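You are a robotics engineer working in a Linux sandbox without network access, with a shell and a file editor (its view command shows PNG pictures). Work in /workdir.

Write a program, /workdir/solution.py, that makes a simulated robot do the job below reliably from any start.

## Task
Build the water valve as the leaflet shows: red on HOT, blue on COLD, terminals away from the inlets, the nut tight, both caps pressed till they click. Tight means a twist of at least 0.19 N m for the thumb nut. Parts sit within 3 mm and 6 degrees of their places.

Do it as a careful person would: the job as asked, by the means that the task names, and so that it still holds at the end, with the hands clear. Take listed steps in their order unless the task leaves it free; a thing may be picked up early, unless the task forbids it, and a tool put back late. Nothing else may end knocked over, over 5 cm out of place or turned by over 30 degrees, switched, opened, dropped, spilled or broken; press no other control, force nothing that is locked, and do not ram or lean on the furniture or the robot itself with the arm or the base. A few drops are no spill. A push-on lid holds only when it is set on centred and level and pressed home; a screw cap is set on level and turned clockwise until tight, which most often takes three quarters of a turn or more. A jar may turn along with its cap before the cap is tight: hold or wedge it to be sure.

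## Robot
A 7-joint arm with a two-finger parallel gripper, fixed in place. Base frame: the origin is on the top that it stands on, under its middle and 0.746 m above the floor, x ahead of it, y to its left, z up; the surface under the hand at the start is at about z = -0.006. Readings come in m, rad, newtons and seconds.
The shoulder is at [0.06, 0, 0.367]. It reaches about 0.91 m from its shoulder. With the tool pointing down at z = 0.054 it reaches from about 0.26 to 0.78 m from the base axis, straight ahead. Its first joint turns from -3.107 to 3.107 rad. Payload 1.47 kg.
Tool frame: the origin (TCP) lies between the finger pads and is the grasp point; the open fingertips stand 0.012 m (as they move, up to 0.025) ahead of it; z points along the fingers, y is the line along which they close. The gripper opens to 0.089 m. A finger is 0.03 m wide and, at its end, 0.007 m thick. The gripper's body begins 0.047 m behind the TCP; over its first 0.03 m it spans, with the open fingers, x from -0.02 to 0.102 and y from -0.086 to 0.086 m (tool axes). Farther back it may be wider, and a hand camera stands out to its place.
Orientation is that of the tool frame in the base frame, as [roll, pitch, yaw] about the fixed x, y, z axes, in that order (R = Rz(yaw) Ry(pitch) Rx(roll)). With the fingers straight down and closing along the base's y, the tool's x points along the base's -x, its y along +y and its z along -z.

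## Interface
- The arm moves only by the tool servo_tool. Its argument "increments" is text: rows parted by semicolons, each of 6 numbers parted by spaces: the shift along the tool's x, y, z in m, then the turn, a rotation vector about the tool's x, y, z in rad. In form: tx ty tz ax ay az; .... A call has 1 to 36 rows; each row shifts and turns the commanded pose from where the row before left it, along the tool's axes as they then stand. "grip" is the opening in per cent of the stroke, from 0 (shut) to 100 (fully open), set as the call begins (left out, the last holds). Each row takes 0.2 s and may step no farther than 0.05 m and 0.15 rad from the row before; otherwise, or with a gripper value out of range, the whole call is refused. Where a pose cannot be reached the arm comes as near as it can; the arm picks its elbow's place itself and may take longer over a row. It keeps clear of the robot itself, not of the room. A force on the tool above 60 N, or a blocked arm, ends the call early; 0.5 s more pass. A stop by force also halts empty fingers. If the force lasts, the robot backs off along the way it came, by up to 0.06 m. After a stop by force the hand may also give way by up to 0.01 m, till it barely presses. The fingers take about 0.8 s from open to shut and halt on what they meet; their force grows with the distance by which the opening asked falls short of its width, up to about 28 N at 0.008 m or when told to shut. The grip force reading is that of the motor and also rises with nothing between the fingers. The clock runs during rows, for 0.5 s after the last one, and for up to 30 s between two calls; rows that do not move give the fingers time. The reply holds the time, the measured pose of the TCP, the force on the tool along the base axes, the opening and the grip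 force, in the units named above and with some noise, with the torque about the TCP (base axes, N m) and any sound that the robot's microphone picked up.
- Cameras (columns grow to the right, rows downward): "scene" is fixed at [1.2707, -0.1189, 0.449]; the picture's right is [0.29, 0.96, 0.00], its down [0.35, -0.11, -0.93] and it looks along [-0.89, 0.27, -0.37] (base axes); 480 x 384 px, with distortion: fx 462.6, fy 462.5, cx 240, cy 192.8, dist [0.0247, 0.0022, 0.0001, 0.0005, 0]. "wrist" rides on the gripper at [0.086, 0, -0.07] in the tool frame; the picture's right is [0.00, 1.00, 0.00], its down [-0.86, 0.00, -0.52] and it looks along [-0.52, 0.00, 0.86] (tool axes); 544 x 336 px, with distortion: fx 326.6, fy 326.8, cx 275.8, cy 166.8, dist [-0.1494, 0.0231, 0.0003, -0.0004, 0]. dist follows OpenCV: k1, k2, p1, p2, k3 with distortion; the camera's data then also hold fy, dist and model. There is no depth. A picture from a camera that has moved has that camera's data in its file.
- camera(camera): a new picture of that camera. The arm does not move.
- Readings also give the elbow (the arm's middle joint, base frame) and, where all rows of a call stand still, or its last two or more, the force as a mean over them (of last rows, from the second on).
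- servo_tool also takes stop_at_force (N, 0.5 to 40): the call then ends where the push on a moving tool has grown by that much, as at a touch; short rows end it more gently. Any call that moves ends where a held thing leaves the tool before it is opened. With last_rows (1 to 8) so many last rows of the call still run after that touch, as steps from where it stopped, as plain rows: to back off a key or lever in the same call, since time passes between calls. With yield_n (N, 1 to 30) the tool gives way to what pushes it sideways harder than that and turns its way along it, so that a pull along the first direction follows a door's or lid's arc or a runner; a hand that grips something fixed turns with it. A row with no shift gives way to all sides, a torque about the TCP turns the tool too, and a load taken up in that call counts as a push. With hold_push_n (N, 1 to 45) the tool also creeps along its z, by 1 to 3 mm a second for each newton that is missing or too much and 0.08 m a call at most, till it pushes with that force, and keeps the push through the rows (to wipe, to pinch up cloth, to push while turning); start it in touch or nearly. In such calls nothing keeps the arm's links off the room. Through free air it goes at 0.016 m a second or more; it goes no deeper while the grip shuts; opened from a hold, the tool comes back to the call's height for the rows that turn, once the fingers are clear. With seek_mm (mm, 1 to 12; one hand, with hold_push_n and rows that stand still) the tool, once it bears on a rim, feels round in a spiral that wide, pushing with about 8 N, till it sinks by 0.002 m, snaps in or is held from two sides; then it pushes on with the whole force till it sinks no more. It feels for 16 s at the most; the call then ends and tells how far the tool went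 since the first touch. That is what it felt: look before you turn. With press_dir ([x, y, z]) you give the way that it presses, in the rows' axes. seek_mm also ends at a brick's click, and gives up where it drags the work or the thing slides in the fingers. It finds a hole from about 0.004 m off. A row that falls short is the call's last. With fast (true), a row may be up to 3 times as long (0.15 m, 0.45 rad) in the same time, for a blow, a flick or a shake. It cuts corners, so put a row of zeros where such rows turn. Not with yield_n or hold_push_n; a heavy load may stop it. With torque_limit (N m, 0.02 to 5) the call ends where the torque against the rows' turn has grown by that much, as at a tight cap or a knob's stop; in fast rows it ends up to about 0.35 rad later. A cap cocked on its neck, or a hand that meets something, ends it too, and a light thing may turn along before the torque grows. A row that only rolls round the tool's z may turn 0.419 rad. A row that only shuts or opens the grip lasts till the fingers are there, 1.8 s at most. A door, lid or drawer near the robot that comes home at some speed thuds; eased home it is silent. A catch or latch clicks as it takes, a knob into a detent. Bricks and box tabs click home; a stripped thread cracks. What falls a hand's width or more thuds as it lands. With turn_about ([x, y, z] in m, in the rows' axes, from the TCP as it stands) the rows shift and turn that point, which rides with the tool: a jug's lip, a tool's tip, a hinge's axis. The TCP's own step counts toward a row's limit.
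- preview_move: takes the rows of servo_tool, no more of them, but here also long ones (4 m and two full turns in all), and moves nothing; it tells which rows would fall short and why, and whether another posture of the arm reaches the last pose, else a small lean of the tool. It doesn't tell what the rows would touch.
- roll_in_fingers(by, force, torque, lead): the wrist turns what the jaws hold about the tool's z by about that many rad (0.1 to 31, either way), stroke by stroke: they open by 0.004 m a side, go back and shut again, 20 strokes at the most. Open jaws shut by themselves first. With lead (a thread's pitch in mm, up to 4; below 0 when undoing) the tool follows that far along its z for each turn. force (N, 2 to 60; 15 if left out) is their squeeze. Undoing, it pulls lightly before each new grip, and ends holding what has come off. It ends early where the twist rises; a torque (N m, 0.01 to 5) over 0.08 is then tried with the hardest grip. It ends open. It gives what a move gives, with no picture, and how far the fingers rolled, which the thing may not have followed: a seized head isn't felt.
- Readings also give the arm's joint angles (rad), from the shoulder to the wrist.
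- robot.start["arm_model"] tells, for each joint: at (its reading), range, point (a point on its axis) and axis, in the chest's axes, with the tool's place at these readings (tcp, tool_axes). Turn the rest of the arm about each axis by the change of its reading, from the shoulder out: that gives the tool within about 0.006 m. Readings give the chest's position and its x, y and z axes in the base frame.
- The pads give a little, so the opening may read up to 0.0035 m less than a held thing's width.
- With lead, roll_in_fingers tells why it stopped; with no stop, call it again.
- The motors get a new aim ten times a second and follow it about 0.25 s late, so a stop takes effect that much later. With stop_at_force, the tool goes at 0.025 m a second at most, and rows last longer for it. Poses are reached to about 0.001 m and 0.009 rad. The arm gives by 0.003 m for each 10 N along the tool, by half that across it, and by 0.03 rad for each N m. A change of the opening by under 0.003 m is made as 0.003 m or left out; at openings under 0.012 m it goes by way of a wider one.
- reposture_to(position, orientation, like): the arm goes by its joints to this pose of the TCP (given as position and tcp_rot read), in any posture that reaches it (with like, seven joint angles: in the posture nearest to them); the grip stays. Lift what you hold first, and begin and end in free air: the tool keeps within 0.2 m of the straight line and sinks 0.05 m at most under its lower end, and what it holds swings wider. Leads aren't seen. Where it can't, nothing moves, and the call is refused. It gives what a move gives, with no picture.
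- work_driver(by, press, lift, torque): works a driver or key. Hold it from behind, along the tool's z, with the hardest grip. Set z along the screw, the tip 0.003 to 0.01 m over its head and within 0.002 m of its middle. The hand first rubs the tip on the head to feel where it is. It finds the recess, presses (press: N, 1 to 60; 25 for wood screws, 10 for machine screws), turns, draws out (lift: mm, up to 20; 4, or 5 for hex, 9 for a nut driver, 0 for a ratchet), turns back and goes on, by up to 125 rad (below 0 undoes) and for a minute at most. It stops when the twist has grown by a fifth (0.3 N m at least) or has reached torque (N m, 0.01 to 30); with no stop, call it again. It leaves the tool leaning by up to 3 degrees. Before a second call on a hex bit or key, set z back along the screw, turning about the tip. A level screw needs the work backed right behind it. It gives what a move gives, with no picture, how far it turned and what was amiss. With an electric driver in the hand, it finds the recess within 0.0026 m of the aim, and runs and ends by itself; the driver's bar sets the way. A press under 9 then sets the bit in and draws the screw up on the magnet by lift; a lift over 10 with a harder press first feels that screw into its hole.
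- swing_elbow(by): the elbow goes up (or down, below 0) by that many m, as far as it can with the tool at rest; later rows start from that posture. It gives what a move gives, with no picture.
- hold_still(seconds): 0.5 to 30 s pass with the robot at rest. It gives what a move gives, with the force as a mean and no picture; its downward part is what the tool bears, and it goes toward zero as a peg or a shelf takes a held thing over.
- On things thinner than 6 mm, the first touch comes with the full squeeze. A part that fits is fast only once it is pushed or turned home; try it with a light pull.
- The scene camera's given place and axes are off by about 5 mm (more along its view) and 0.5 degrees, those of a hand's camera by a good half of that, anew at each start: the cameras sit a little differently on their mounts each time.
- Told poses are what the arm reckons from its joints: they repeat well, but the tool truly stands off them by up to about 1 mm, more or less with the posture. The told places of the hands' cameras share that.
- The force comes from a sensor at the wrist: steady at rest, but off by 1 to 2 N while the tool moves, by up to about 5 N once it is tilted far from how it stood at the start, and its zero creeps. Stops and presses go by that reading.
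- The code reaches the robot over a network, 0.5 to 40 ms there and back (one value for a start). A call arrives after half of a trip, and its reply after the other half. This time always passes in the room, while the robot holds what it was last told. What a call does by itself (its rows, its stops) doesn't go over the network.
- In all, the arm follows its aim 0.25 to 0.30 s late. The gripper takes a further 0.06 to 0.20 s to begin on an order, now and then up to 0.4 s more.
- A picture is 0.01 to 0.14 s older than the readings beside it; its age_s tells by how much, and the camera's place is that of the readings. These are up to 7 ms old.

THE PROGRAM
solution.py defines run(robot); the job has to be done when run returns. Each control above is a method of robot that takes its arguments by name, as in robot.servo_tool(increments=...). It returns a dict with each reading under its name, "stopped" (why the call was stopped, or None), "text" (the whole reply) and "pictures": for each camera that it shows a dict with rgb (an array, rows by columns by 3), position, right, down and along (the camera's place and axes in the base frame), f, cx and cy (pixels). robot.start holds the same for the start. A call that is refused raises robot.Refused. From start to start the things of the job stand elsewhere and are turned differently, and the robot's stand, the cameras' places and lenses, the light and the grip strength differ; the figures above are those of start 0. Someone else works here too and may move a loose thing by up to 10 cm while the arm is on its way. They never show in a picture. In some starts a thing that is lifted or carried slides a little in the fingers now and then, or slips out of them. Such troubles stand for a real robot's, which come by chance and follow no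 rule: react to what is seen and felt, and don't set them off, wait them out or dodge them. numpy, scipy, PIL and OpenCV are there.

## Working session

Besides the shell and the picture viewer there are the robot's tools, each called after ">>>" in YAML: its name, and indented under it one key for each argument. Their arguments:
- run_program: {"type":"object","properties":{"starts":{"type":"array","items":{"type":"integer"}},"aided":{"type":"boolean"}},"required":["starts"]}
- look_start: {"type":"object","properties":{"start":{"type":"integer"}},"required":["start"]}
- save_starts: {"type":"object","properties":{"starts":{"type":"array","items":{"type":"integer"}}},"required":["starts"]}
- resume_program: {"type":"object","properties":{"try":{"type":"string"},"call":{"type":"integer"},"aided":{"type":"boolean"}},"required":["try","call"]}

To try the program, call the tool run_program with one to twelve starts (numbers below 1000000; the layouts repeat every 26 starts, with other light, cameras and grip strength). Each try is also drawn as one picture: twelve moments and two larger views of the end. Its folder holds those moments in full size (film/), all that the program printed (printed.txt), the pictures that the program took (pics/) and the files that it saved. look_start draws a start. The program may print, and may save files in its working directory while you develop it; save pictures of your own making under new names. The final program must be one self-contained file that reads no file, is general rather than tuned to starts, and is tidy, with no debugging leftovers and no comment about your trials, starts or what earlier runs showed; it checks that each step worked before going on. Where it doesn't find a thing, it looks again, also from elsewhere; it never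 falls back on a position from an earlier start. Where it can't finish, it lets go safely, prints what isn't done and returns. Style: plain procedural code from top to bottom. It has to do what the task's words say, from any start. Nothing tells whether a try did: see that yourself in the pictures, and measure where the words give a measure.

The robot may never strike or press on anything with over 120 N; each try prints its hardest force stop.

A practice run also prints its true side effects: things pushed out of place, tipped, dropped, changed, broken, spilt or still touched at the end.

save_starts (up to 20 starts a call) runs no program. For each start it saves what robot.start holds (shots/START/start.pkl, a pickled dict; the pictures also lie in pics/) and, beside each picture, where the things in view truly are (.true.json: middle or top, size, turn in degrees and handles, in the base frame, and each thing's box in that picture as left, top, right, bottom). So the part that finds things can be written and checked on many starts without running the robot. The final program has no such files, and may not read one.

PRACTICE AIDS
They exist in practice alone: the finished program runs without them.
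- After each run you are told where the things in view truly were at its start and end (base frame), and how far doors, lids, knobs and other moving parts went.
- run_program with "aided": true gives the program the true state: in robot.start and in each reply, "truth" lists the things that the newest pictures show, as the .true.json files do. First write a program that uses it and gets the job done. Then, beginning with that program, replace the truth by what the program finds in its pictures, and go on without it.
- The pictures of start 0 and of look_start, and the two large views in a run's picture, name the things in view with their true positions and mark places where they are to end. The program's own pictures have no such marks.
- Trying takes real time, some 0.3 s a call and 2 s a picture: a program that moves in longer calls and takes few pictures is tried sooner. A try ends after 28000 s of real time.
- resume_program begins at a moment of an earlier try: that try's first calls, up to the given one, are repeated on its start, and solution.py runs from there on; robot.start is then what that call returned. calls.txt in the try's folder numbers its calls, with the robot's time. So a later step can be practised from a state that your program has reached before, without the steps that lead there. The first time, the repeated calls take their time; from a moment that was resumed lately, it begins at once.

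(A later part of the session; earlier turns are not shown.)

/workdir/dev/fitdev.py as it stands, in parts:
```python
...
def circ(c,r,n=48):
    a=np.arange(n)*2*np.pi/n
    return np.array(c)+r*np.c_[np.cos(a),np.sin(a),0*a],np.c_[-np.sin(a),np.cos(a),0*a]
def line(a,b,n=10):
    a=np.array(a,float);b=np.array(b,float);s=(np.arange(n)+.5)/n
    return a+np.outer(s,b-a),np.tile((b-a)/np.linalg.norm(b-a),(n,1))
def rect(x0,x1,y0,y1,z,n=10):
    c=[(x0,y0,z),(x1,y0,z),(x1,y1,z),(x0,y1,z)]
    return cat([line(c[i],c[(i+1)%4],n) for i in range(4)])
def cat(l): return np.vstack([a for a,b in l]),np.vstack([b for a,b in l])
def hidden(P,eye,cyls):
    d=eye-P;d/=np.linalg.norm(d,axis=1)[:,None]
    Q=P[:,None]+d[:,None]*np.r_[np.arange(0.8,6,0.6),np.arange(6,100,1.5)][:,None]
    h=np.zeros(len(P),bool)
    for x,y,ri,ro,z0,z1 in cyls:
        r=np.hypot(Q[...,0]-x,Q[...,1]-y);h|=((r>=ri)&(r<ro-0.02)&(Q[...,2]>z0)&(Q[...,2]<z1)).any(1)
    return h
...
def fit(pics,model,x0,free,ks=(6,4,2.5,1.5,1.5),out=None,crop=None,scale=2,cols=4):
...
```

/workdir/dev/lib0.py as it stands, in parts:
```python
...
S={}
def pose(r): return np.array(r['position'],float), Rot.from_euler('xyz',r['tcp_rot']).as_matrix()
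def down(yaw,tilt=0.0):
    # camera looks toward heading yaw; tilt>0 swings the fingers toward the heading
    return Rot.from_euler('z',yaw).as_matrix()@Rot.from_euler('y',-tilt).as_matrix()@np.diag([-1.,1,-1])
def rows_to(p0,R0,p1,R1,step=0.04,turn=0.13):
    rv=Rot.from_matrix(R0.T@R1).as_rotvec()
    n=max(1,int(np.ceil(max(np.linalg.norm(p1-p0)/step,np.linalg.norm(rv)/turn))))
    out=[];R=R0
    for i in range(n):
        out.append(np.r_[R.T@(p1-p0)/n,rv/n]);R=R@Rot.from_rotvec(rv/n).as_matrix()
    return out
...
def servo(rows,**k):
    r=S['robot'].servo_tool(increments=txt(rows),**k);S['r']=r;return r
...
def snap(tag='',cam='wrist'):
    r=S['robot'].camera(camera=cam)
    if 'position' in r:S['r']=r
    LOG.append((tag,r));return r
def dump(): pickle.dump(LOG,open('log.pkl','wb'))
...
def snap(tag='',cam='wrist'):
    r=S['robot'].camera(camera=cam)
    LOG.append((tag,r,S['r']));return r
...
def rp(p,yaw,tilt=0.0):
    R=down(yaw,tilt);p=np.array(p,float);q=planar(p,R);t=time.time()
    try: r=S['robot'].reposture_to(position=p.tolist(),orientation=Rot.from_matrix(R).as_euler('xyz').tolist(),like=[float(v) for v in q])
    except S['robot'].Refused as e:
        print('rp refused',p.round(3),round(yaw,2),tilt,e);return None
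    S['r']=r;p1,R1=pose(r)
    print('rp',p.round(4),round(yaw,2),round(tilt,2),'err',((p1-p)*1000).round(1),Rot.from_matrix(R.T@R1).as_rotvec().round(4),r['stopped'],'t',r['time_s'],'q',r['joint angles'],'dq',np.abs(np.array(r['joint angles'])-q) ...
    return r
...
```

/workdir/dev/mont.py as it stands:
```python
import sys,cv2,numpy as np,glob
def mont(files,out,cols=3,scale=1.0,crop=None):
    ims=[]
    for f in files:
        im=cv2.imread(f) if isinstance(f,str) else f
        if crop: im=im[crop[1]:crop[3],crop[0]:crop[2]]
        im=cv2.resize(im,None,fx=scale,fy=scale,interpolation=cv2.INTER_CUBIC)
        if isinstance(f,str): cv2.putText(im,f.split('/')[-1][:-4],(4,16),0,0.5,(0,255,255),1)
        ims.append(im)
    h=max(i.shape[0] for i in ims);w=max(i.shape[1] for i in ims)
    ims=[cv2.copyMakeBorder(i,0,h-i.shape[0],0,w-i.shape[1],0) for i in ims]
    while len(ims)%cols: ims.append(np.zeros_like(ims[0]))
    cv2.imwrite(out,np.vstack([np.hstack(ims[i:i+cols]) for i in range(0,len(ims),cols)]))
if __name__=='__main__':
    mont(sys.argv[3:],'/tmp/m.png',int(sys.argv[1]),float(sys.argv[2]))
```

>>> run_program:
  starts: [0]
  aided: true

```text
start 0: the program ran to its end; ended at 207 s after 191 calls; force stops 0; side effects: none; picture: runs/006_start0/film.png
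truly, at the start (base frame, m): valve diaphragm middle [0.486, 0.316, 0.003], turned 51.0 degrees; valve plunger middle [0.576, 0.085, 0.01], turned 16.0 degrees; guide tube middle [0.335, 0.028, 0.022], turned -30.0 degrees; red solenoid middle [0.383, 0.289, 0.007], turned 160.0 degrees; inlet screen middle [0.147, 0.229, 0.005], turned 169.0 degrees; valve diaphragm middle [0.189, 0.295, 0.003], turned -28.0 degrees; valve plunger middle [0.281, 0.072, 0.01], turned -88.0 degrees; guide tube middle [0.328, 0.154, 0.022], turned 80.0 degrees; blue solenoid middle [0.424, 0.019, 0.007], turned -159.0 degrees; inlet screen middle [0.483, 0.058, 0.005], turned -36.0 degrees; yoke plate middle [0.627, 0.247, 0.008], turned -17.0 degrees; red dust cap middle [0.593, 0.034, 0.007], turned -166.0 degrees; blue dust cap middle [0.783, 0.169, 0.007], turned -88.0 degrees; thumb nut middle [0.64, 0.167, 0.003], turned 118.0 degrees; leaflet middle [0.481, 0.479, 0.127], turned 10.0 degrees; plunger holder middle [0.287, 0.252, 0.01], turned 0.0 degrees
truly, at the end (base frame, m): valve diaphragm middle [0.486, 0.316, 0.003], turned 51.0 degrees; valve plunger middle [0.576, 0.085, 0.01], turned 16.0 degrees; guide tube middle [0.335, 0.028, 0.022], turned -30.0 degrees; red solenoid middle [0.383, 0.289, 0.007], turned 160.0 degrees; inlet screen middle [0.147, 0.229, 0.005], turned 169.0 degrees; valve diaphragm middle [0.189, 0.295, 0.003], turned -28.0 degrees; valve plunger middle [0.281, 0.072, 0.01], turned -88.0 degrees; guide tube middle [0.328, 0.154, 0.022], turned 80.0 degrees; blue solenoid middle [0.424, 0.019, 0.007], turned -159.0 degrees; inlet screen middle [0.483, 0.058, 0.005], turned -36.0 degrees; yoke plate middle [0.627, 0.247, 0.008], turned -17.0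 degrees; red dust cap middle [0.593, 0.034, 0.007], turned -166.0 degrees; blue dust cap middle [0.783, 0.169, 0.007], turned -88.0 degrees; thumb nut middle [0.64, 0.167, 0.003], turned 118.0 degrees; plunger holder middle [0.287, 0.252, 0.01], turned 0.0 degrees
 ] F [0.1, -0.5, -0.4] w 0.0888 stopped in row 10: the arm was blocked (arm near the robot's body); the commanded pose is now the measured one t 176.9 q [0.002, 0.206, -0.799, 3.135, -0.867, 0.002, 0.07]
mv [ 0.1919 -0.09    0.1188] 3.14 0.2 err [-0.1  0.3  0.1] [ 0.003  -0.001  -0.0029] F [-0.2, 0.0, -0.3] w 0.0888 None t 178.2 q [0.0, -0.562, -0.757, 3.14, -0.752, 0.764, -0.009]
rp [ 0.34 -0.09  0.16] 3.14 0.0 err [-0.1  0.1  0.2] [-0.0016 -0.      0.005 ] None t 180.5 q [-0.295, -0.251, -0.016, 2.864, -0.012, 0.527, -0.297] dq 0.016 real 1.3
rp [ 0.2034 -0.09    0.1153] 3.14 0.4 err [-0.9 -0.2 -0.3] [-0.0018  0.007   0.0019] None t 181.5 q [-0.407, -0.209, -0.009, 2.99, -0.234, 0.738, -0.209] dq 0.234 real 0.5
every row is in reach
mv [ 0.16 -0.09  0.03] 3.14 0.4 err [-0.5 -0.2  0.2] [ 0.0056 -0.01    0.    ] F [-0.2, -0.3, -0.6] w 0.0888 None t 186.0 q [-0.515, 0.269, -0.138, 2.995, -0.771, 0.295, 0.131]
mv [ 0.2034 -0.09    0.1153] 3.14 0.4 err [-0.2  0.7  0.3] [-0.0006  0.006   0.    ] F [-0.1, -0.2, -0.8] w 0.0888 None t 187.4 q [-0.49, -0.211, 0.091, 2.988, -0.199, 0.738, -0.232]
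rp [0.34  0.112 0.16 ] 3.14 0.0 err [ 0.   0.5 -0.3] [-0.0016 -0.002  -0.    ] None t 189.1 q [0.36, -0.22, 0.026, 2.836, 0.009, 0.525, 0.377] dq 0.026 real 1.0
rp [0.1954 0.112  0.1153] 3.14 0.4 err [ 0.6  0.4 -0.2] [-0.0016 -0.001  -0.    ] None t 190.8 q [0.613, -0.188, -0.108, 2.972, 0.257, 0.728, 0.284] dq 0.257 real 0.9
every row is in reach
mv [0.152 0.112 0.03 ] 3.14 0.4 err [ 0.6  0.4 -0.4] [-0.0016 -0.001  -0.    ] F [0.0, -0.3, -1.0] w 0.0888 None t 195.6 q [0.674, 0.278, 0.12, 2.969, 0.934, 0.309, -0.154]
mv [0.1954 0.112  0.1153] 3.14 0.4 err [-0.7 -1.   0.4] [ 0.006   0.002  -0.0037] F [-0.7, -0.4, -0.5] w 0.0888 None t 197.1 q [0.621, -0.204, -0.126, 2.985, 0.253, 0.726, 0.279]
rp [0.34  0.112 0.16 ] 3.14 0.0 err [-0.6  0.2 -0.5] [ 0.0006  0.002  -0.002 ] None t 198.9 q [0.374, -0.222, 0.009, 2.841, 0.003, 0.522, 0.379] dq 0.009 real 1.2
rp [0.2059 0.112  0.1095] 3.14 0.6 err [0.5 0.1 0.1] [-0.0004  0.     -0.    ] None t 200.8 q [0.278, 0.044, 0.14, 2.784, 0.29, 0.894, 0.169] dq 0.29 real 1.1
every row is in reach
mv [0.152 0.112 0.03 ] 3.14 0.6 err [-0.6 -0.2  0.7] [-0.0004  0.     -0.    ] F [-0.1, -0.6, -0.9] w 0.0888 None t 205.3 q [0.307, 0.358, 0.237, 2.873, 0.476, 0.49, 0.066]
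mv [0.2059 0.112  0.1095] 3.14 0.6 err [ 0.8  0.  -0. ] [-0.0004  0.002   0.    ] F [-0.2, -0.6, -0.7] w 0.0888 None t 206.6 q [0.279, 0.045, 0.138, 2.784, 0.29, 0.892, 0.169]
```

```bash
cd /workdir/runs/006_start0; cut -c1-260 printed.txt | sed 's/F \[.*w 0.0888//' > /tmp/p.txt; sed -n '1,3p;14,20p' /tmp/p.txt; grep -n refused /tmp/p.txt; tail -56 /tmp/p.txt | head -40 | grep -v '0.34' | sed 's/err \(\[[^]]*\]\) \[[^]]*\]/\1/'; cat > /tmp/a.py <<'E'
import pickle,cv2,sys
sys.path.insert(0,'/workdir/dev')
from mont import mont
L=pickle.load(open('/workdir/runs/006_start0/log.pkl','rb'))
def ims(t): return [r['pictures']['wrist']['rgb'][::-1,::-1,::-1].copy() for tag,r,_ in L if tag in t and r['pictures']['wrist']['along'][2]>-0.6 or tag in('yoke',)]
mont(ims(['nut','yoke','sol','tube','scr','plu','cap']),'/tmp/m.png',4,2.6,(175,100,360,240))
E
python3 /tmp/a.py
```

```text
rp [0.4  0.1  0.33] 3.14 0.0 err [ 0.5 -0.2 -0.3] [ 0.0006 -0.003   0.002 ] None t 3.1 q [0.284, -0.387, 0.0, 2.416, 0.002, 1.117, 0.286] dq 0.004 real 1.7
time_s: 3.1
position: [0.4005, 0.0998, 0.3297]
[0.4004, 0.1003, 0.3298] [3.141, 0.003, 0.0]
rp [0.64  0.167 0.173] 3.42 0.0 err [ 0.3 -0.4 -0.9] [ 0.0004 -0.003   0.0033] None t 7.0 q [0.269, 0.623, 0.012, 1.628, -0.009, 0.895, 0.007] dq 0.012 real 1.4
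rp [0.6411 0.1656 0.0786] 2.22 0 err [-0.4  0.4 -0.2] [ 0.0016 -0.004   0.0014] None t 9.0 q [0.29, 0.796, -0.014, 1.635, 0.019, 0.709, 1.187] dq 0.019 real 1.1
rp [0.6417 0.1675 0.0786] 3.42 0 err [-0.1  0.4 -0. ] [ 0.0004 -0.002   0.0013] None t 11.8 q [0.276, 0.799, 0.005, 1.627, -0.007, 0.716, 0.007] dq 0.007 real 1.2
rp [0.6402 0.1687 0.0786] 4.62 0 err [ 0.   0.6 -0.3] [ 0.0006 -0.     -0.0017] None t 14.6 q [0.264, 0.798, 0.023, 1.635, -0.024, 0.71, -1.183] dq 0.024 real 1.1
rp [0.64  0.167 0.173] 3.42 0.0 err [-0.3  0.2  0.1] [ 0.0016  0.003  -0.0027] None t 17.4 q [0.279, 0.614, 0.002, 1.639, 0.0, 0.883, -0.002] dq 0.007 real 1.1
rp refused [0.685 0.18  0.062] 3.42 0.65 it found no way there; nothing moved
20:rp refused [0.685 0.18  0.062] 3.42 0.65 it found no way there; nothing moved
29:rp refused [0.67  0.266 0.067] 3.55 0.65 it found no way there; nothing moved
63:rp refused [0.623 0.093 0.069] 3.3 0.65 it found no way there; nothing moved
70:rp refused [0.64  0.037 0.066] 3.21 0.65 it found no way there; nothing moved
99:rp refused [ 0.24 -0.03  0.12] 3.14 0 it found no way there; nothing moved
101:rp refused [ 0.21 -0.03  0.12] 3.14 0 it found no way there; nothing moved
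rp [0.593 0.034 0.177] 1.71 0.0 [ 0.1  0.6 -0.1] None t 129.7 q [0.115, 0.407, -0.052, 1.967, 0.026, 0.77, 1.484] dq 0.052 real 1.3
rp [ 0.5993 -0.0127  0.0662] 1.71 0.65 [0.2 0.5 0.7] None t 131.1 q [-0.504, 0.859, 0.325, 1.691, 0.435, 0.935, 0.866] dq 0.435 real 0.8
rp [0.593 0.034 0.177] 3.21 0.0 [-0.6  0.5  0.4] None t 133.5 q [0.052, 0.403, 0.012, 1.967, -0.003, 0.773, -0.002] dq 0.012 real 0.9
rp [ 0.7591 -0.035   0.104 ] 3.09 0 [ 0.1 -0.7  0.1] None t 135.3 q [-0.038, 1.127, -0.023, 0.939, 0.021, 1.082, -0.01] dq 0.023 real 1.1
mv [ 0.7591 -0.035   0.064 ] 3.09 0 [-0.1  1.2 -0.4]  None t 136.7 q [-0.04, 1.189, -0.019, 0.946, 0.024, 1.002, -0.012]
every row is in reach
rp [ 0.7961 -0.0368  0.1036] 3.09 -0.25 [-0.1  0.2 -0.6] None t 137.7 q [-0.037, 1.058, -0.021, 1.152, 0.024, 0.682, -0.016] dq 0.024 real 0.6
mv [ 0.7961 -0.0368  0.0636] 3.09 -0.25 [-0.4  0.3  0.5]  None t 138.9 q [-0.035, 1.138, -0.023, 1.122, 0.026, 0.63, -0.007]
every row is in reach
rp [ 0.8338 -0.0387  0.1028] 3.09 -0.45 [0.4 0.5 0.6] None t 139.8 q [-0.04, 1.11, -0.014, 1.147, 0.03, 0.436, -0.019] dq 0.03 real 0.6
mv [ 0.8338 -0.0387  0.0628] 3.09 -0.45 [-0.8 -0.3 -0.9]  None t 141.1 q [-0.042, 1.204, -0.014, 1.1, 0.03, 0.391, -0.019]
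every row is in reach
rp [ 0.8617 -0.0401  0.1016] 3.09 -0.65 [-0.7 -0.2 -0.3] None t 142.1 q [-0.038, 1.176, -0.014, 1.154, 0.031, 0.166, -0.021] dq 0.031 real 0.6
mv [ 0.8617 -0.0401  0.0616] 3.09 -0.65 [0.3 0.3 0.4]  None t 143.2 q [-0.047, 1.285, -0.002, 1.072, 0.033, 0.134, -0.026]
every row is in reach
rp [ 0.8718 -0.0406  0.1008] 3.09 -0.75 [-0.6  0.9 -1.1] None t 144.1 q [-0.04, 1.218, -0.01, 1.141, 0.031, 0.04, -0.024] dq 0.031 real 0.5
mv [ 0.8718 -0.0406  0.0608] 3.09 -0.75 [ 0.6 -0.3  0.6]  None t 145.2 q [-0.04, 1.333, -0.01, 1.052, 0.035, -0.003, -0.017]
every row is in reach
rp [ 0.878  -0.0409  0.0999] 3.09 -0.85 [0.2 0.  0.3] None t 146.2 q [-0.049, 1.262, 0.005, 1.14, 0.03, -0.11, -0.031] dq 0.031 real 0.6
mv [ 0.878  -0.0409  0.0599] 3.09 -0.85 [-0.4  0.3 -0.3]  None t 147.6 q [-0.049, 1.384, 0.005, 1.031, 0.028, -0.124, -0.031]
every row is in reach
rp [0.4  0.1  0.33] 3.14 0.0 [ 0.  -0.4  0.2] None t 150.3 q [0.278, -0.393, 0.009, 2.419, 0.003, 1.114, 0.286] dq 0.009 real 1.7
rp [ 0.28 -0.03  0.12] 3.14 0 [0.  0.4 0. ] None t 152.6 q [-0.119, -0.332, -0.023, 3.119, -0.021, 0.353, -0.117] dq 0.023 real 0.6
every row is in reach
mv [ 0.26 -0.03  0.03] 3.14 0 [-0.2 -0.3  0.6]  None t 157.0 q [-0.134, 0.323, -0.024, 3.087, -0.03, -0.269, -0.136]
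mv [ 0.28 -0.03  0.12] 3.14 0 [-0.4  0.8 -0.4]  None t 158.4 q [-0.037, -0.333, -0.15, 3.119, -0.141, 0.353, -0.044]
rp refused [ 0.24 -0.03  0.12] 3.14 0 it found no way there; nothing moved
rp refused [ 0.21 -0.03  0.12] 3.14 0 it found no way there; nothing moved
rp [ 0.2277 -0.03    0.1173] 3.14 0.3 [ 0.3 -0.2  0.1] None t 162.4 q [-0.136, -0.284, -0.003, 3.037, -0.068, 0.686, -0.079] dq 0.068 real 0.9
every row is in reach
mv [ 0.19 -0.03  0.03] 3.14 0.3 [-0.5 -0.3 -0.6]  None t 167.7 q [-0.155, 0.251, -0.145, 3.074, -0.469, 0.117, 0.175]
mv [ 0.2277 -0.03    0.1173] 3.14 0.3 [-0.3  0.9  0.6]  None t 169.0 q [-0.283, -0.293, 0.182, 3.037, 0.023, 0.693, -0.143]
rp [ 0.1919 -0.09    0.1188] 3.14 0.2 [ 0.5  0.1 -0.2] None t 172.8 q [-0.169, -0.506, -0.52, 3.156, -0.576, 0.693, -0.119] dq 0.576 real 1.2
every row is in reach
mv [ 0.16 -0.09  0.03] 3.14 0.2 [ 5.1 -1.  13.2]  stopped in row 10: the arm was blocked (arm near the robot's body); the commanded pose is now the measured one t 176.9 q [0.002, 0.206, -0.799, 3.135, -
```

View /tmp/m.png

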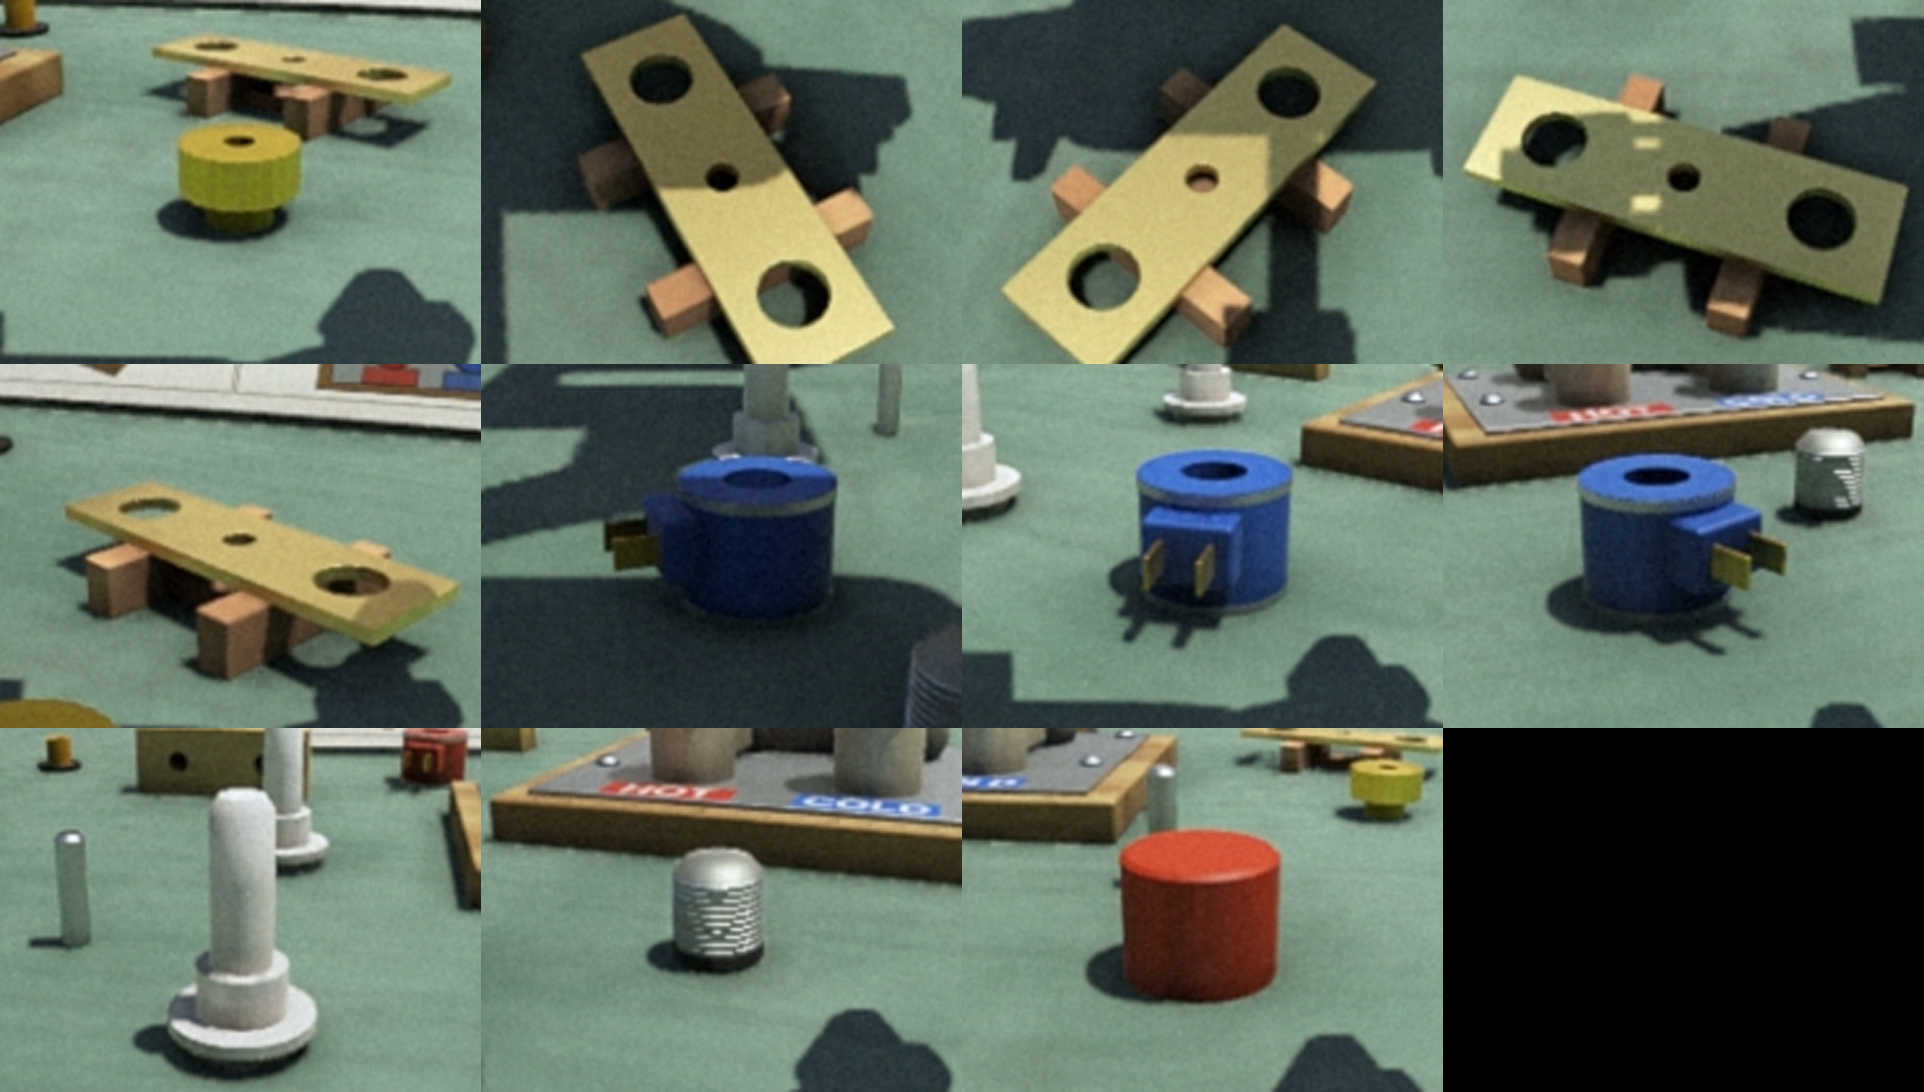

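```bash
cd /workdir/dev; cat > fp.py <<'E'
from fitdev import *
import sys
L=pickle.load(open('/workdir/runs/006_start0/log.pkl','rb'))
L5=pickle.load(open('/workdir/runs/005_start0/log.pkl','rb'))
v0=pickle.load(open('v0.pkl','rb'));cal={k:v for k,v in v0.items() if k[0]=='c'}
def sides(eye,r,z0,z1,n=12):
    d=np.hypot(*eye[:2]);a=np.arctan2(eye[1],eye[0]);b=np.arccos(min(r/d,1))
    return cat([line((r*np.cos(a+s*b),r*np.sin(a+s*b),z0),(r*np.cos(a+s*b),r*np.sin(a+s*b),z1),n) for s in(-1,1)])
def mk(spec):
    def model(x,p,v):
        R=Rot.from_euler('z',x.get('yaw',0),degrees=True).as_matrix();o=np.array([x['x'],x['y'],x['z']]);eye=R.T@(p['position']*1e3-o)
        l,cy=spec(x,eye);P,T=cat(l)
        return P@R.T+o,T@R.T,(~hidden(P,eye,cy) if v else None)
    return model
def dia(x,e): return [circ((0,0,x['h']),x['ro']),circ((0,0,x['h']),x['ri']),circ((0,0,x['t']),x['ro']),circ((0,0,x['t']),x['R']),circ((0,0,0),x['R']),sides(e,x['ro'],x['t'],x['h'])],[(0,0,0,x['R'],0,x['t']),(0,0,x['ri'],x['ro'],0,x['h'])]
def plu(x,e): return [circ((0,0,x['h']),x['rt']),circ((0,0,x['h1']),x['R']),circ((0,0,x['h0']),x['R']),sides(e,x['R'],2,x['h1'],24)],[(0,0,0,x['R'],0,x['h1']),(0,0,0,x['rt'],0,x['h'])]
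def tube(x,e): return [circ((0,0,x['h']),x['rt']),circ((0,0,x['hc']),x['rc']),circ((0,0,x['hf']),x['rc']),circ((0,0,x['hf']),x['R']),circ((0,0,x['h0']),x['R']),sides(e,x['r'],x['hc'],50,24),sides(e,x['rc'],x['hf'],x['hc'])],[(0,0,0,x['R'],x['h0'],x['hf']),(0,0,0,x['rc'],0,x['hc']),(0,0,0,x['r'],0,51),(0,0,0,x['rt'],0,x['h'])]
def sol(x,e): return [circ((0,0,x['h']),x['R']),circ((0,0,x['h']),x['ri']),circ((0,0,0),x['R']),sides(e,x['r'],2,24),line((-x['bw'],x['bl'],x['bh']),(x['bw'],x['bl'],x['bh']))]+[line((s*x['bw'],14,x['bh']),(s*x['bw'],x['bl'],x['bh'])) for s in(-1,1)]+[line((s*x['tw'],x['bl'],x['th']),(s*x['tw'],x['tl'],x['th'])) for s in(-1,1)]+[line((s*x['tw'],x['tl'],10),(s*x['tw'],x['tl'],x['th'])) for s in(-1,1)],[(0,0,x['ri'],x['r'],0,x['h'])]
def scr(x,e): return [circ((0,0,x['h1']),x['R']),circ((0,0,x['h0']),x['R']),circ((0,0,0),x['r0']),sides(e,x['R'],3,x['h1'])],[(0,0,0,x['R'],2,x['h1']),(0,0,0,8,2,20.5)]
def cap(x,e): return [circ((0,0,x['h']),x['rt']),circ((0,0,0),x['R']),sides(e,x['R'],1,24)],[(0,0,0,x['R'],0,x['h']-1)]
def nut(x,e): return [circ((0,0,x['h']),x['R']),circ((0,0,x['h']),x['ri']),circ((0,0,x['h0']),x['R']),circ((0,0,0),x['r']),sides(e,x['R'],x['h0'],x['h']),sides(e,x['r'],0,x['h0'])],[(0,0,x['ri'],x['R'],x['h0'],x['h']),(0,0,0,x['r'],0,x['h0'])]
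def yoke(x,e): return [circ((s*x['a'],0,x['h']),x['r']) for s in(-1,1)]+[circ((0,0,x['h']),x['ri']),rect(-x['l'],x['l'],-x['w'],x['w'],x['h'],20)],[]
J={'dia':(dia,dict(x=189,y=295,h=17,ro=6.5,ri=4.5,t=3,R=12)),'plu':(plu,dict(x=576,y=85,h=32,rt=2.6,h1=30,R=4,h0=0.5)),'tube':(tube,dict(x=335,y=28,h=55,rt=4.5,hc=18,rc=9.5,hf=7,h0=4,R=16,r=6.3)),
'sol':(sol,dict(x=421.3,y=26,yaw=-159,h=26,R=16,r=15.7,ri=7,bw=9,bl=22,bh=21,tw=5,tl=31,th=16)),'scr':(scr,dict(x=483,y=58,h1=18,h0=3,R=9.5,r0=9)),'cap':(cap,dict(x=593,y=34,h=26,rt=15.5,R=16)),'nut':(nut,dict(x=640,y=167,h=17,R=12.5,ri=3,h0=7,r=7)),'yoke':(yoke,dict(x=627,y=247,yaw=-17,h=15,a=29,r=7,ri=3.5,l=44,w=13))}
outs=[]
for n,(spec,x) in J.items():
    B=[r['pictures']['wrist'] for t,r,_ in (L5 if n=='dia' else L) if t==n];free=list(x)
    x.update(cal);x['z']=-6.0;print(n,end=' ')
    fit(B,mk(spec),x,free,ks=(3,2,1.5,1.5),out=f'/tmp/f_{n}.png',crop=(120,120) if n!='yoke' else (180,120),scale=3 if n!='yoke' else 2,cols=6)
    outs.append(cv2.imread(f'/tmp/f_{n}.png')[:,:1800])
cv2.imwrite('/tmp/m.png',np.vstack(outs[:5]))
E
python3 fp.py
cat > e4.py <<'E'
def cm(p,R=None,pad=0,step=0.04,**k):
    p0,R0=S['cmd'];R=R0 if R is None else R
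    r=servo(rows_to(p0,R0,np.array(p,float),R,step)+[np.zeros(6)]*pad,**k)
    S['cmd']=pose(r) if r['stopped'] else (np.array(p,float),R)
    return r
def err(p,R):
    p1,R1=pose(S['r']);return ((p1-p)*1000).round(1),(Rot.from_matrix(R1@R.T).as_rotvec()*1000).round(1)
def run(robot):
    S['robot']=robot;S['r']=robot.start
    rp([0.4,0.1,0.33],np.pi)
    R=down(np.pi);p=np.array([0.52,-0.04,0.12])
    rp(p,np.pi);S['cmd']=(p,R)
    for i in range(2): cm(p);print('zero',*err(p,R))
    for d in ([0.2,0,0],)*6+([-0.2,0,0],)*8+([0,0.2,0],)*6+([0,-0.2,0],)*8+([0,0,-3],)*6:
        p=p+np.array(d)/1000;cm(p);print(d,*err(p,R))
    for i in range(3):
        p=p+[0.01,-0.01,-0.01];cm(p);print('new',*err(p,R))
        for j in range(3):
            cm(S['cmd'][0]+p-pose(S['r'])[0]);print('  fix',*err(p,R))
    for g in (100,60,35,15,0):
        cm([0.52,-0.04,0.03],R,grip=g,pad=4)
        r=cm([0.52,-0.04,-0.005],R,step=0.001,stop_at_force=3);print(g,r['width'],r['position'],r['contact_force'],r['stopped'],r['grasp_force'])
        r=robot.hold_still(seconds=0.5);print('   ',r['position'],r['contact_force'])
    cm([0.52,-0.04,0.03],R,pad=2)
    r=cm([0.52,-0.04,-0.005],R,step=0.005,stop_at_force=3);print(r['text'])
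    cm([0.52,-0.04,0.15],R,pad=2)
    a=np.radians(163)
    for off in (0,0.006,0.017):
        p=np.array([0.627+off*np.cos(a),0.247+off*np.sin(a),0.15]);rp(p,a);S['cmd']=(p,down(a))
        cm(p-[0,0,0.105],grip=40,pad=2)
        r=cm(p-[0,0,0.135],step=0.001,stop_at_force=3);print('rest',off,r['width'],r['position'],r['contact_force'],r['stopped']);snap('y')
        cm(p)
    dump()
E
cat lib0.py e4.py > ../solution.py
```

```text
dia med res 0.298 796 {'x': 188.55, 'y': 294.71, 'h': 16.98, 'ro': 6.65, 'ri': 4.64, 't': 3.02, 'R': 12.04}
plu med res 0.219 470 {'x': 575.6, 'y': 84.54, 'h': 32.58, 'rt': 2.85, 'h1': 30.78, 'R': 3.97, 'h0': 1.6}
tube med res 0.282 895 {'x': 335.09, 'y': 27.59, 'h': 55.7, 'rt': 4.65, 'hc': 19.25, 'rc': 9.8, 'hf': 8.2, 'h0': 5.15, 'R': 16.24, 'r': 6.73}
sol med res 0.305 1113 {'x': 421.27, 'y': 25.86, 'yaw': -159.79, 'h': 26.49, 'R': 16.41, 'r': 16.19, 'ri': 6.93, 'bw': 9.0, 'bl': 22.3, 'bh': 21.75, 'tw': 5.14, 'tl': 31.09, 'th': 16.84}
scr med res 0.309 427 {'x': 482.17, 'y': 57.63, 'h1': 19.91, 'h0': 4.53, 'R': 9.38, 'r0': 8.93}
cap med res 0.206 370 {'x': 592.5, 'y': 33.52, 'h': 25.24, 'rt': 16.27, 'R': 16.11}
nut med res 0.226 605 {'x': 639.34, 'y': 166.47, 'h': 17.48, 'R': 12.43, 'ri': 3.1, 'h0': 7.38, 'r': 7.04}
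yoke med res 0.162 888 {'x': 626.73, 'y': 246.93, 'yaw': -17.38, 'h': 15.32, 'a': 29.27, 'r': 6.99, 'ri': 3.34, 'l': 44.47, 'w': 13.23}
```

View /tmp/m.png

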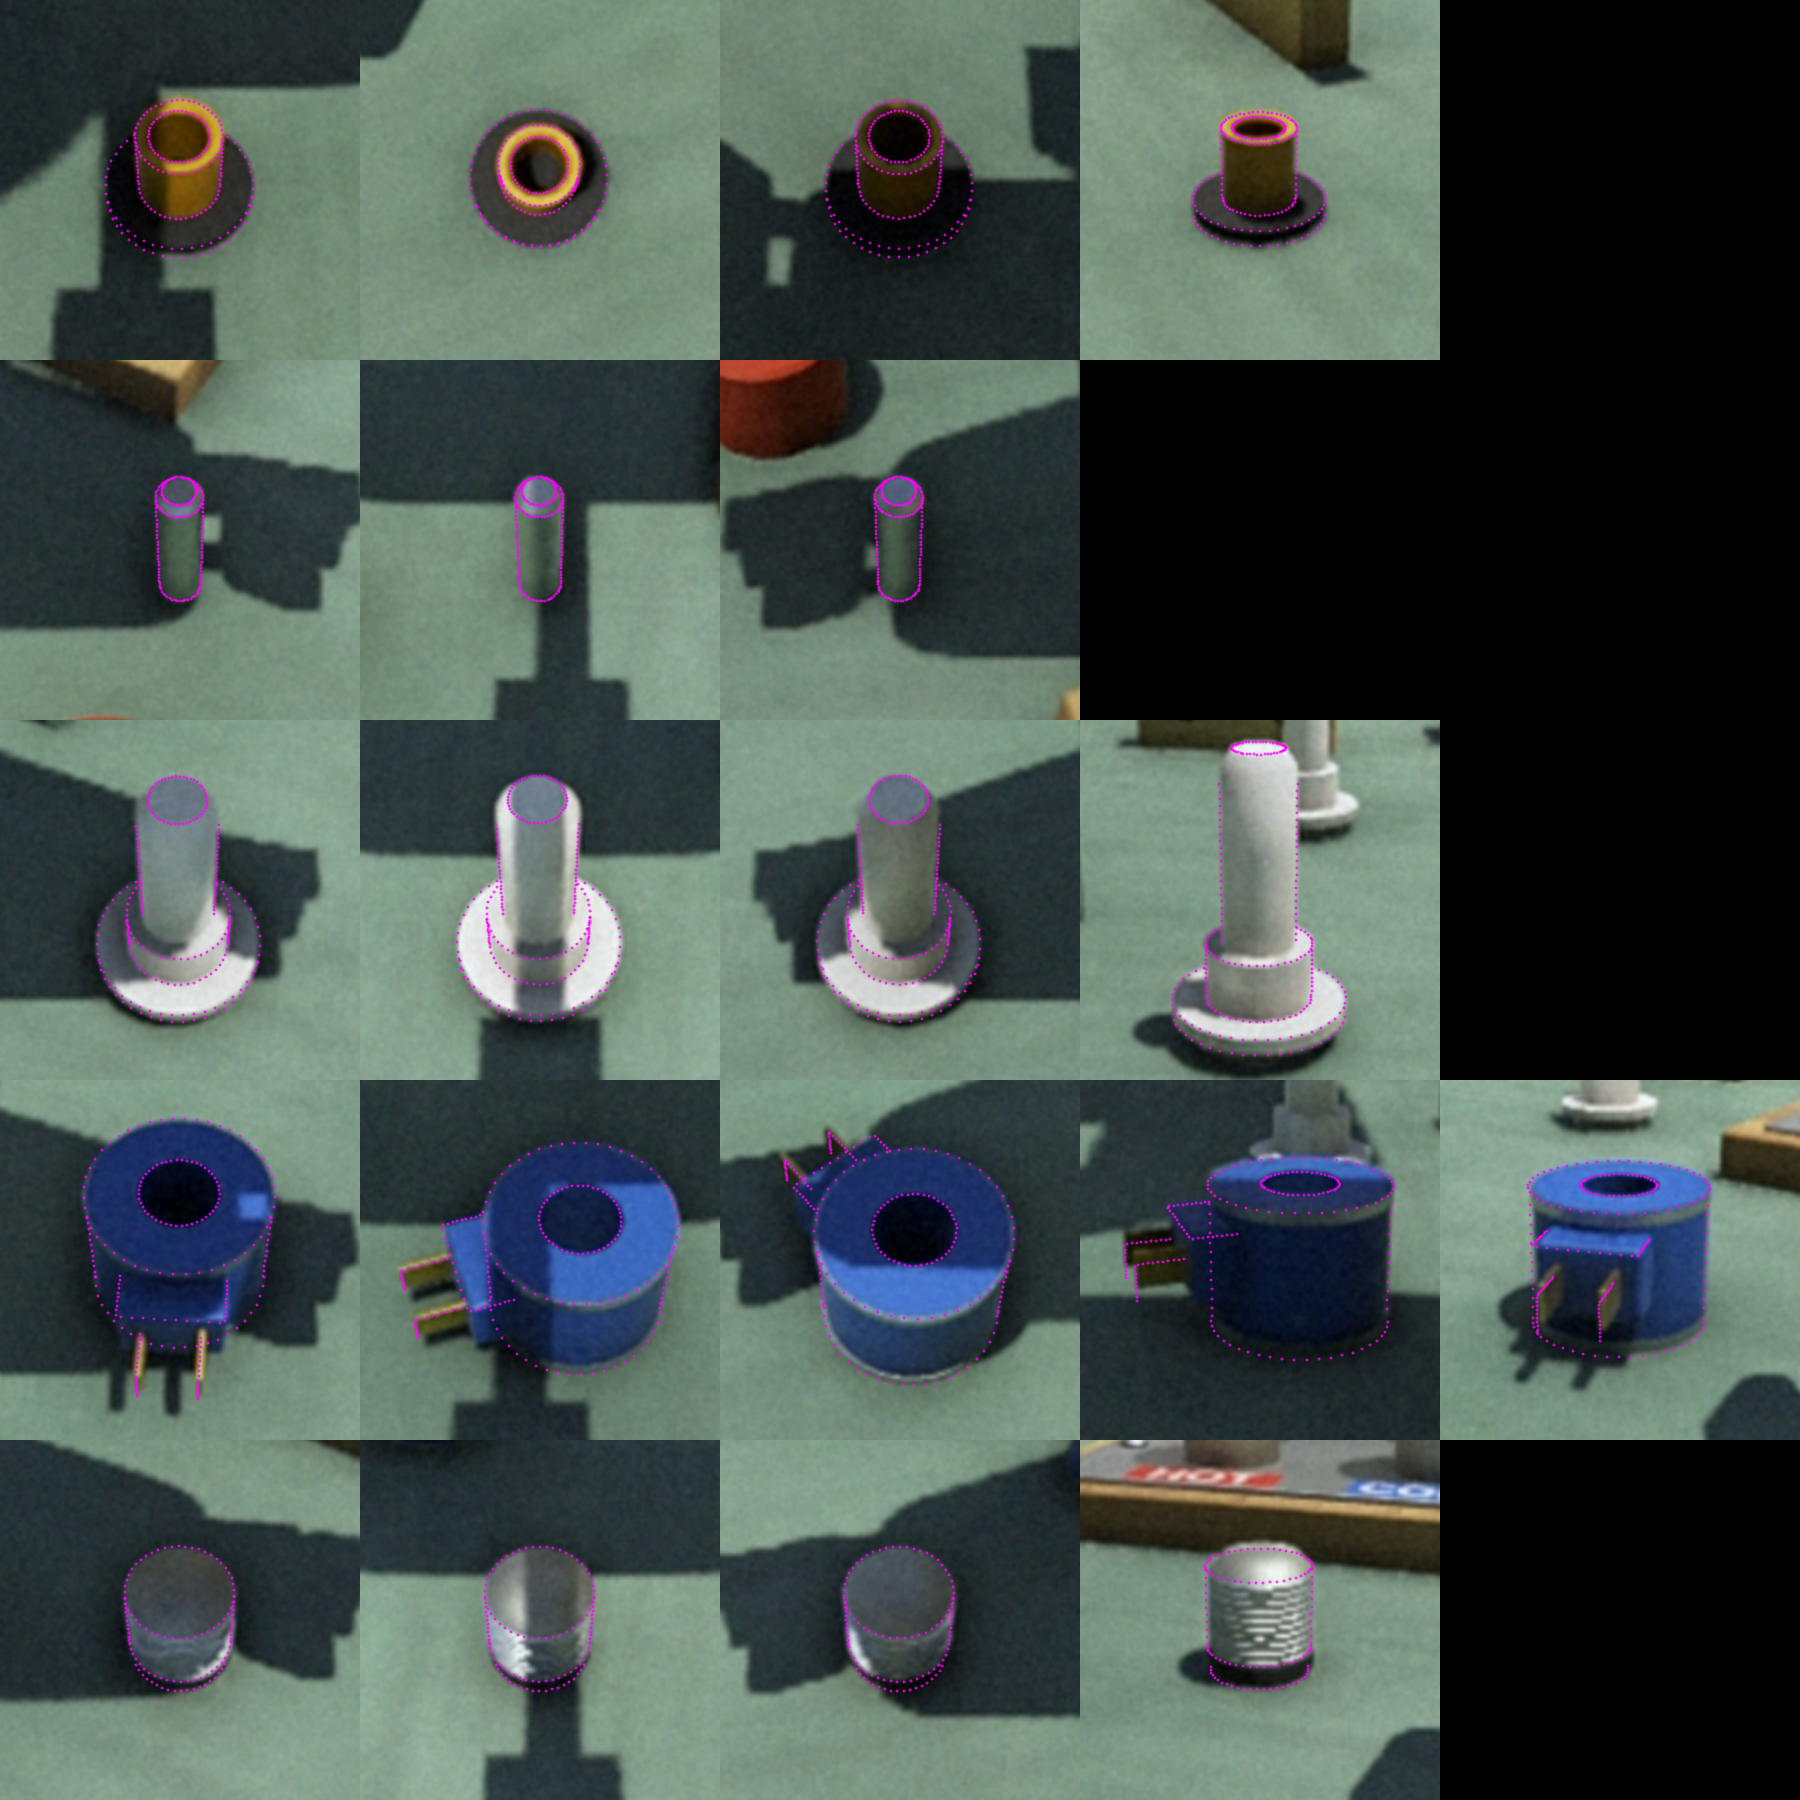

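>>> run_program:
  starts: [0]
  aided: true

```text
start 0: the program ran to its end; ended at 98 s after 83 calls; force stops 0; side effects: none; picture: runs/007_start0/film.png
truly, at the start (base frame, m): valve diaphragm middle [0.486, 0.316, 0.003], turned 51.0 degrees; valve plunger middle [0.576, 0.085, 0.01], turned 16.0 degrees; guide tube middle [0.335, 0.028, 0.022], turned -30.0 degrees; red solenoid middle [0.383, 0.289, 0.007], turned 160.0 degrees; inlet screen middle [0.147, 0.229, 0.005], turned 169.0 degrees; valve diaphragm middle [0.189, 0.295, 0.003], turned -28.0 degrees; valve plunger middle [0.281, 0.072, 0.01], turned -88.0 degrees; guide tube middle [0.328, 0.154, 0.022], turned 80.0 degrees; blue solenoid middle [0.424, 0.019, 0.007], turned -159.0 degrees; inlet screen middle [0.483, 0.058, 0.005], turned -36.0 degrees; yoke plate middle [0.627, 0.247, 0.008], turned -17.0 degrees; red dust cap middle [0.593, 0.034, 0.007], turned -166.0 degrees; blue dust cap middle [0.783, 0.169, 0.007], turned -88.0 degrees; thumb nut middle [0.64, 0.167, 0.003], turned 118.0 degrees; leaflet middle [0.481, 0.479, 0.127], turned 10.0 degrees; plunger holder middle [0.287, 0.252, 0.01], turned 0.0 degrees
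truly, at the end (base frame, m): valve diaphragm middle [0.486, 0.316, 0.003], turned 51.0 degrees; valve plunger middle [0.576, 0.085, 0.01], turned 16.0 degrees; guide tube middle [0.335, 0.028, 0.022], turned -30.0 degrees; red solenoid middle [0.383, 0.289, 0.007], turned 160.0 degrees; inlet screen middle [0.147, 0.229, 0.005], turned 169.0 degrees; valve diaphragm middle [0.189, 0.295, 0.003], turned -28.0 degrees; valve plunger middle [0.281, 0.072, 0.01], turned -88.0 degrees; guide tube middle [0.328, 0.154, 0.022], turned 80.0 degrees; blue solenoid middle [0.424, 0.019, 0.007], turned -159.0 degrees; inlet screen middle [0.483, 0.058, 0.005], turned -36.0 degrees; yoke plate middle [0.628, 0.247, 0.008], turned -17.0 degrees; red dust cap middle [0.593, 0.034, 0.007], turned -166.0 degrees; blue dust cap middle [0.783, 0.169, 0.007], turned -88.0 degrees; thumb nut middle [0.64, 0.167, 0.003], turned 118.0 degrees; plate rest middle [0.628, 0.247, 0.0], turned -17.0 degrees; leaflet middle [0.481, 0.479, 0.127], turned 10.0 degrees
s the tool got 0.5
    [0.5201, -0.0402, 0.0166] [0.2, 0.0, -0.1]
35 0.0308 [0.5195, -0.04, 0.019] [-0.2, 0.0, 0.5] stopped in row 13: the force on the tool changed by as much as was asked; the commanded pose now lies on the row's line, as far along as the tool got 0.2
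    [0.5195, -0.04, 0.019] [-0.3, 0.0, 0.2]
15 0.0127 [0.5203, -0.0394, 0.0194] [0.0, -0.1, -0.2] stopped in row 13: the force on the tool changed by as much as was asked; the commanded pose now lies on the row's line, as far along as the tool got 0.1
    [0.5203, -0.0394, 0.0194] [0.1, -0.1, -0.1]
0 0.0 [0.52, -0.0408, 0.0185] [0.1, -0.2, 0.4] stopped in row 14: the force on the tool changed by as much as was asked; the commanded pose now lies on the row's line, as far along as the tool got 22.3
    [0.52, -0.0408, 0.0185] [0.2, -0.2, -0.1]
time_s: 73.1
position: [0.5196, -0.0389, 0.0186]
tcp_rot: [3.141, 0.0, 0.0]
contact_force: [-0.5, 0.1, 0.2]
torque: [-0.01, -0.03, 0.0]
width: 0.0
grasp_force: 22.5
joint angles: [-0.072, 0.63, -0.01, 2.227, 0.024, 0.284, -0.105]
elbow: [0.275, -0.0159, 0.5731]
joints allow a turn about the tool's z of: [4.014, -3.665]
chest position: [-0.0, 0.0, 0.367]
chest axes: [[1.0, 0.0, 0.0], [0.0, 1.0, 0.0], [0.0, 0.0, 1.0]]
stopped in row 4: the force on the tool changed by as much as was asked; the commanded pose now lies on the row's line, as far along as the tool got
rp [0.627 0.247 0.15 ] 2.84 0.0 err [ 0.5 -0.3  0. ] [-0.0004 -0.      0.0013] None t 76.4 q [0.394, 0.705, 0.019, 1.56, -0.014, 0.876, 0.717] dq 0.019 real 1.3
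rest 0 0.0359 [0.6271, 0.247, 0.0307] [-0.1, -0.1, 0.5] stopped in row 18: the force on the tool changed by as much as was asked; the commanded pose now lies on the row's line, as far along as the tool got
rp [0.6213 0.2488 0.15  ] 2.84 0.0 err [ 0.  -0.1  0.1] [ 0.0016 -0.002   0.0003] None t 83.8 q [0.403, 0.688, 0.017, 1.588, -0.01, 0.866, 0.721] dq 0.017 real 0.4
rest 0.006 0.0359 [0.6217, 0.2489, 0.0307] [0.3, 0.1, 0.6] stopped in row 18: the force on the tool changed by as much as was asked; the commanded pose now lies on the row's line, as far along as the tool got
rp [0.6107 0.252  0.15  ] 2.84 0.0 err [-0.2  0.4 -0.6] [0.0036 0.     0.0003] None t 91.5 q [0.417, 0.663, 0.014, 1.635, -0.009, 0.843, 0.731] dq 0.014 real 0.4
rest 0.017 0.0359 [0.6111, 0.2521, 0.0306] [-0.4, -0.1, 0.6] stopped in row 18: the force on the tool changed by as much as was asked; the commanded pose now lies on the row's line, as far along as the tool got
```

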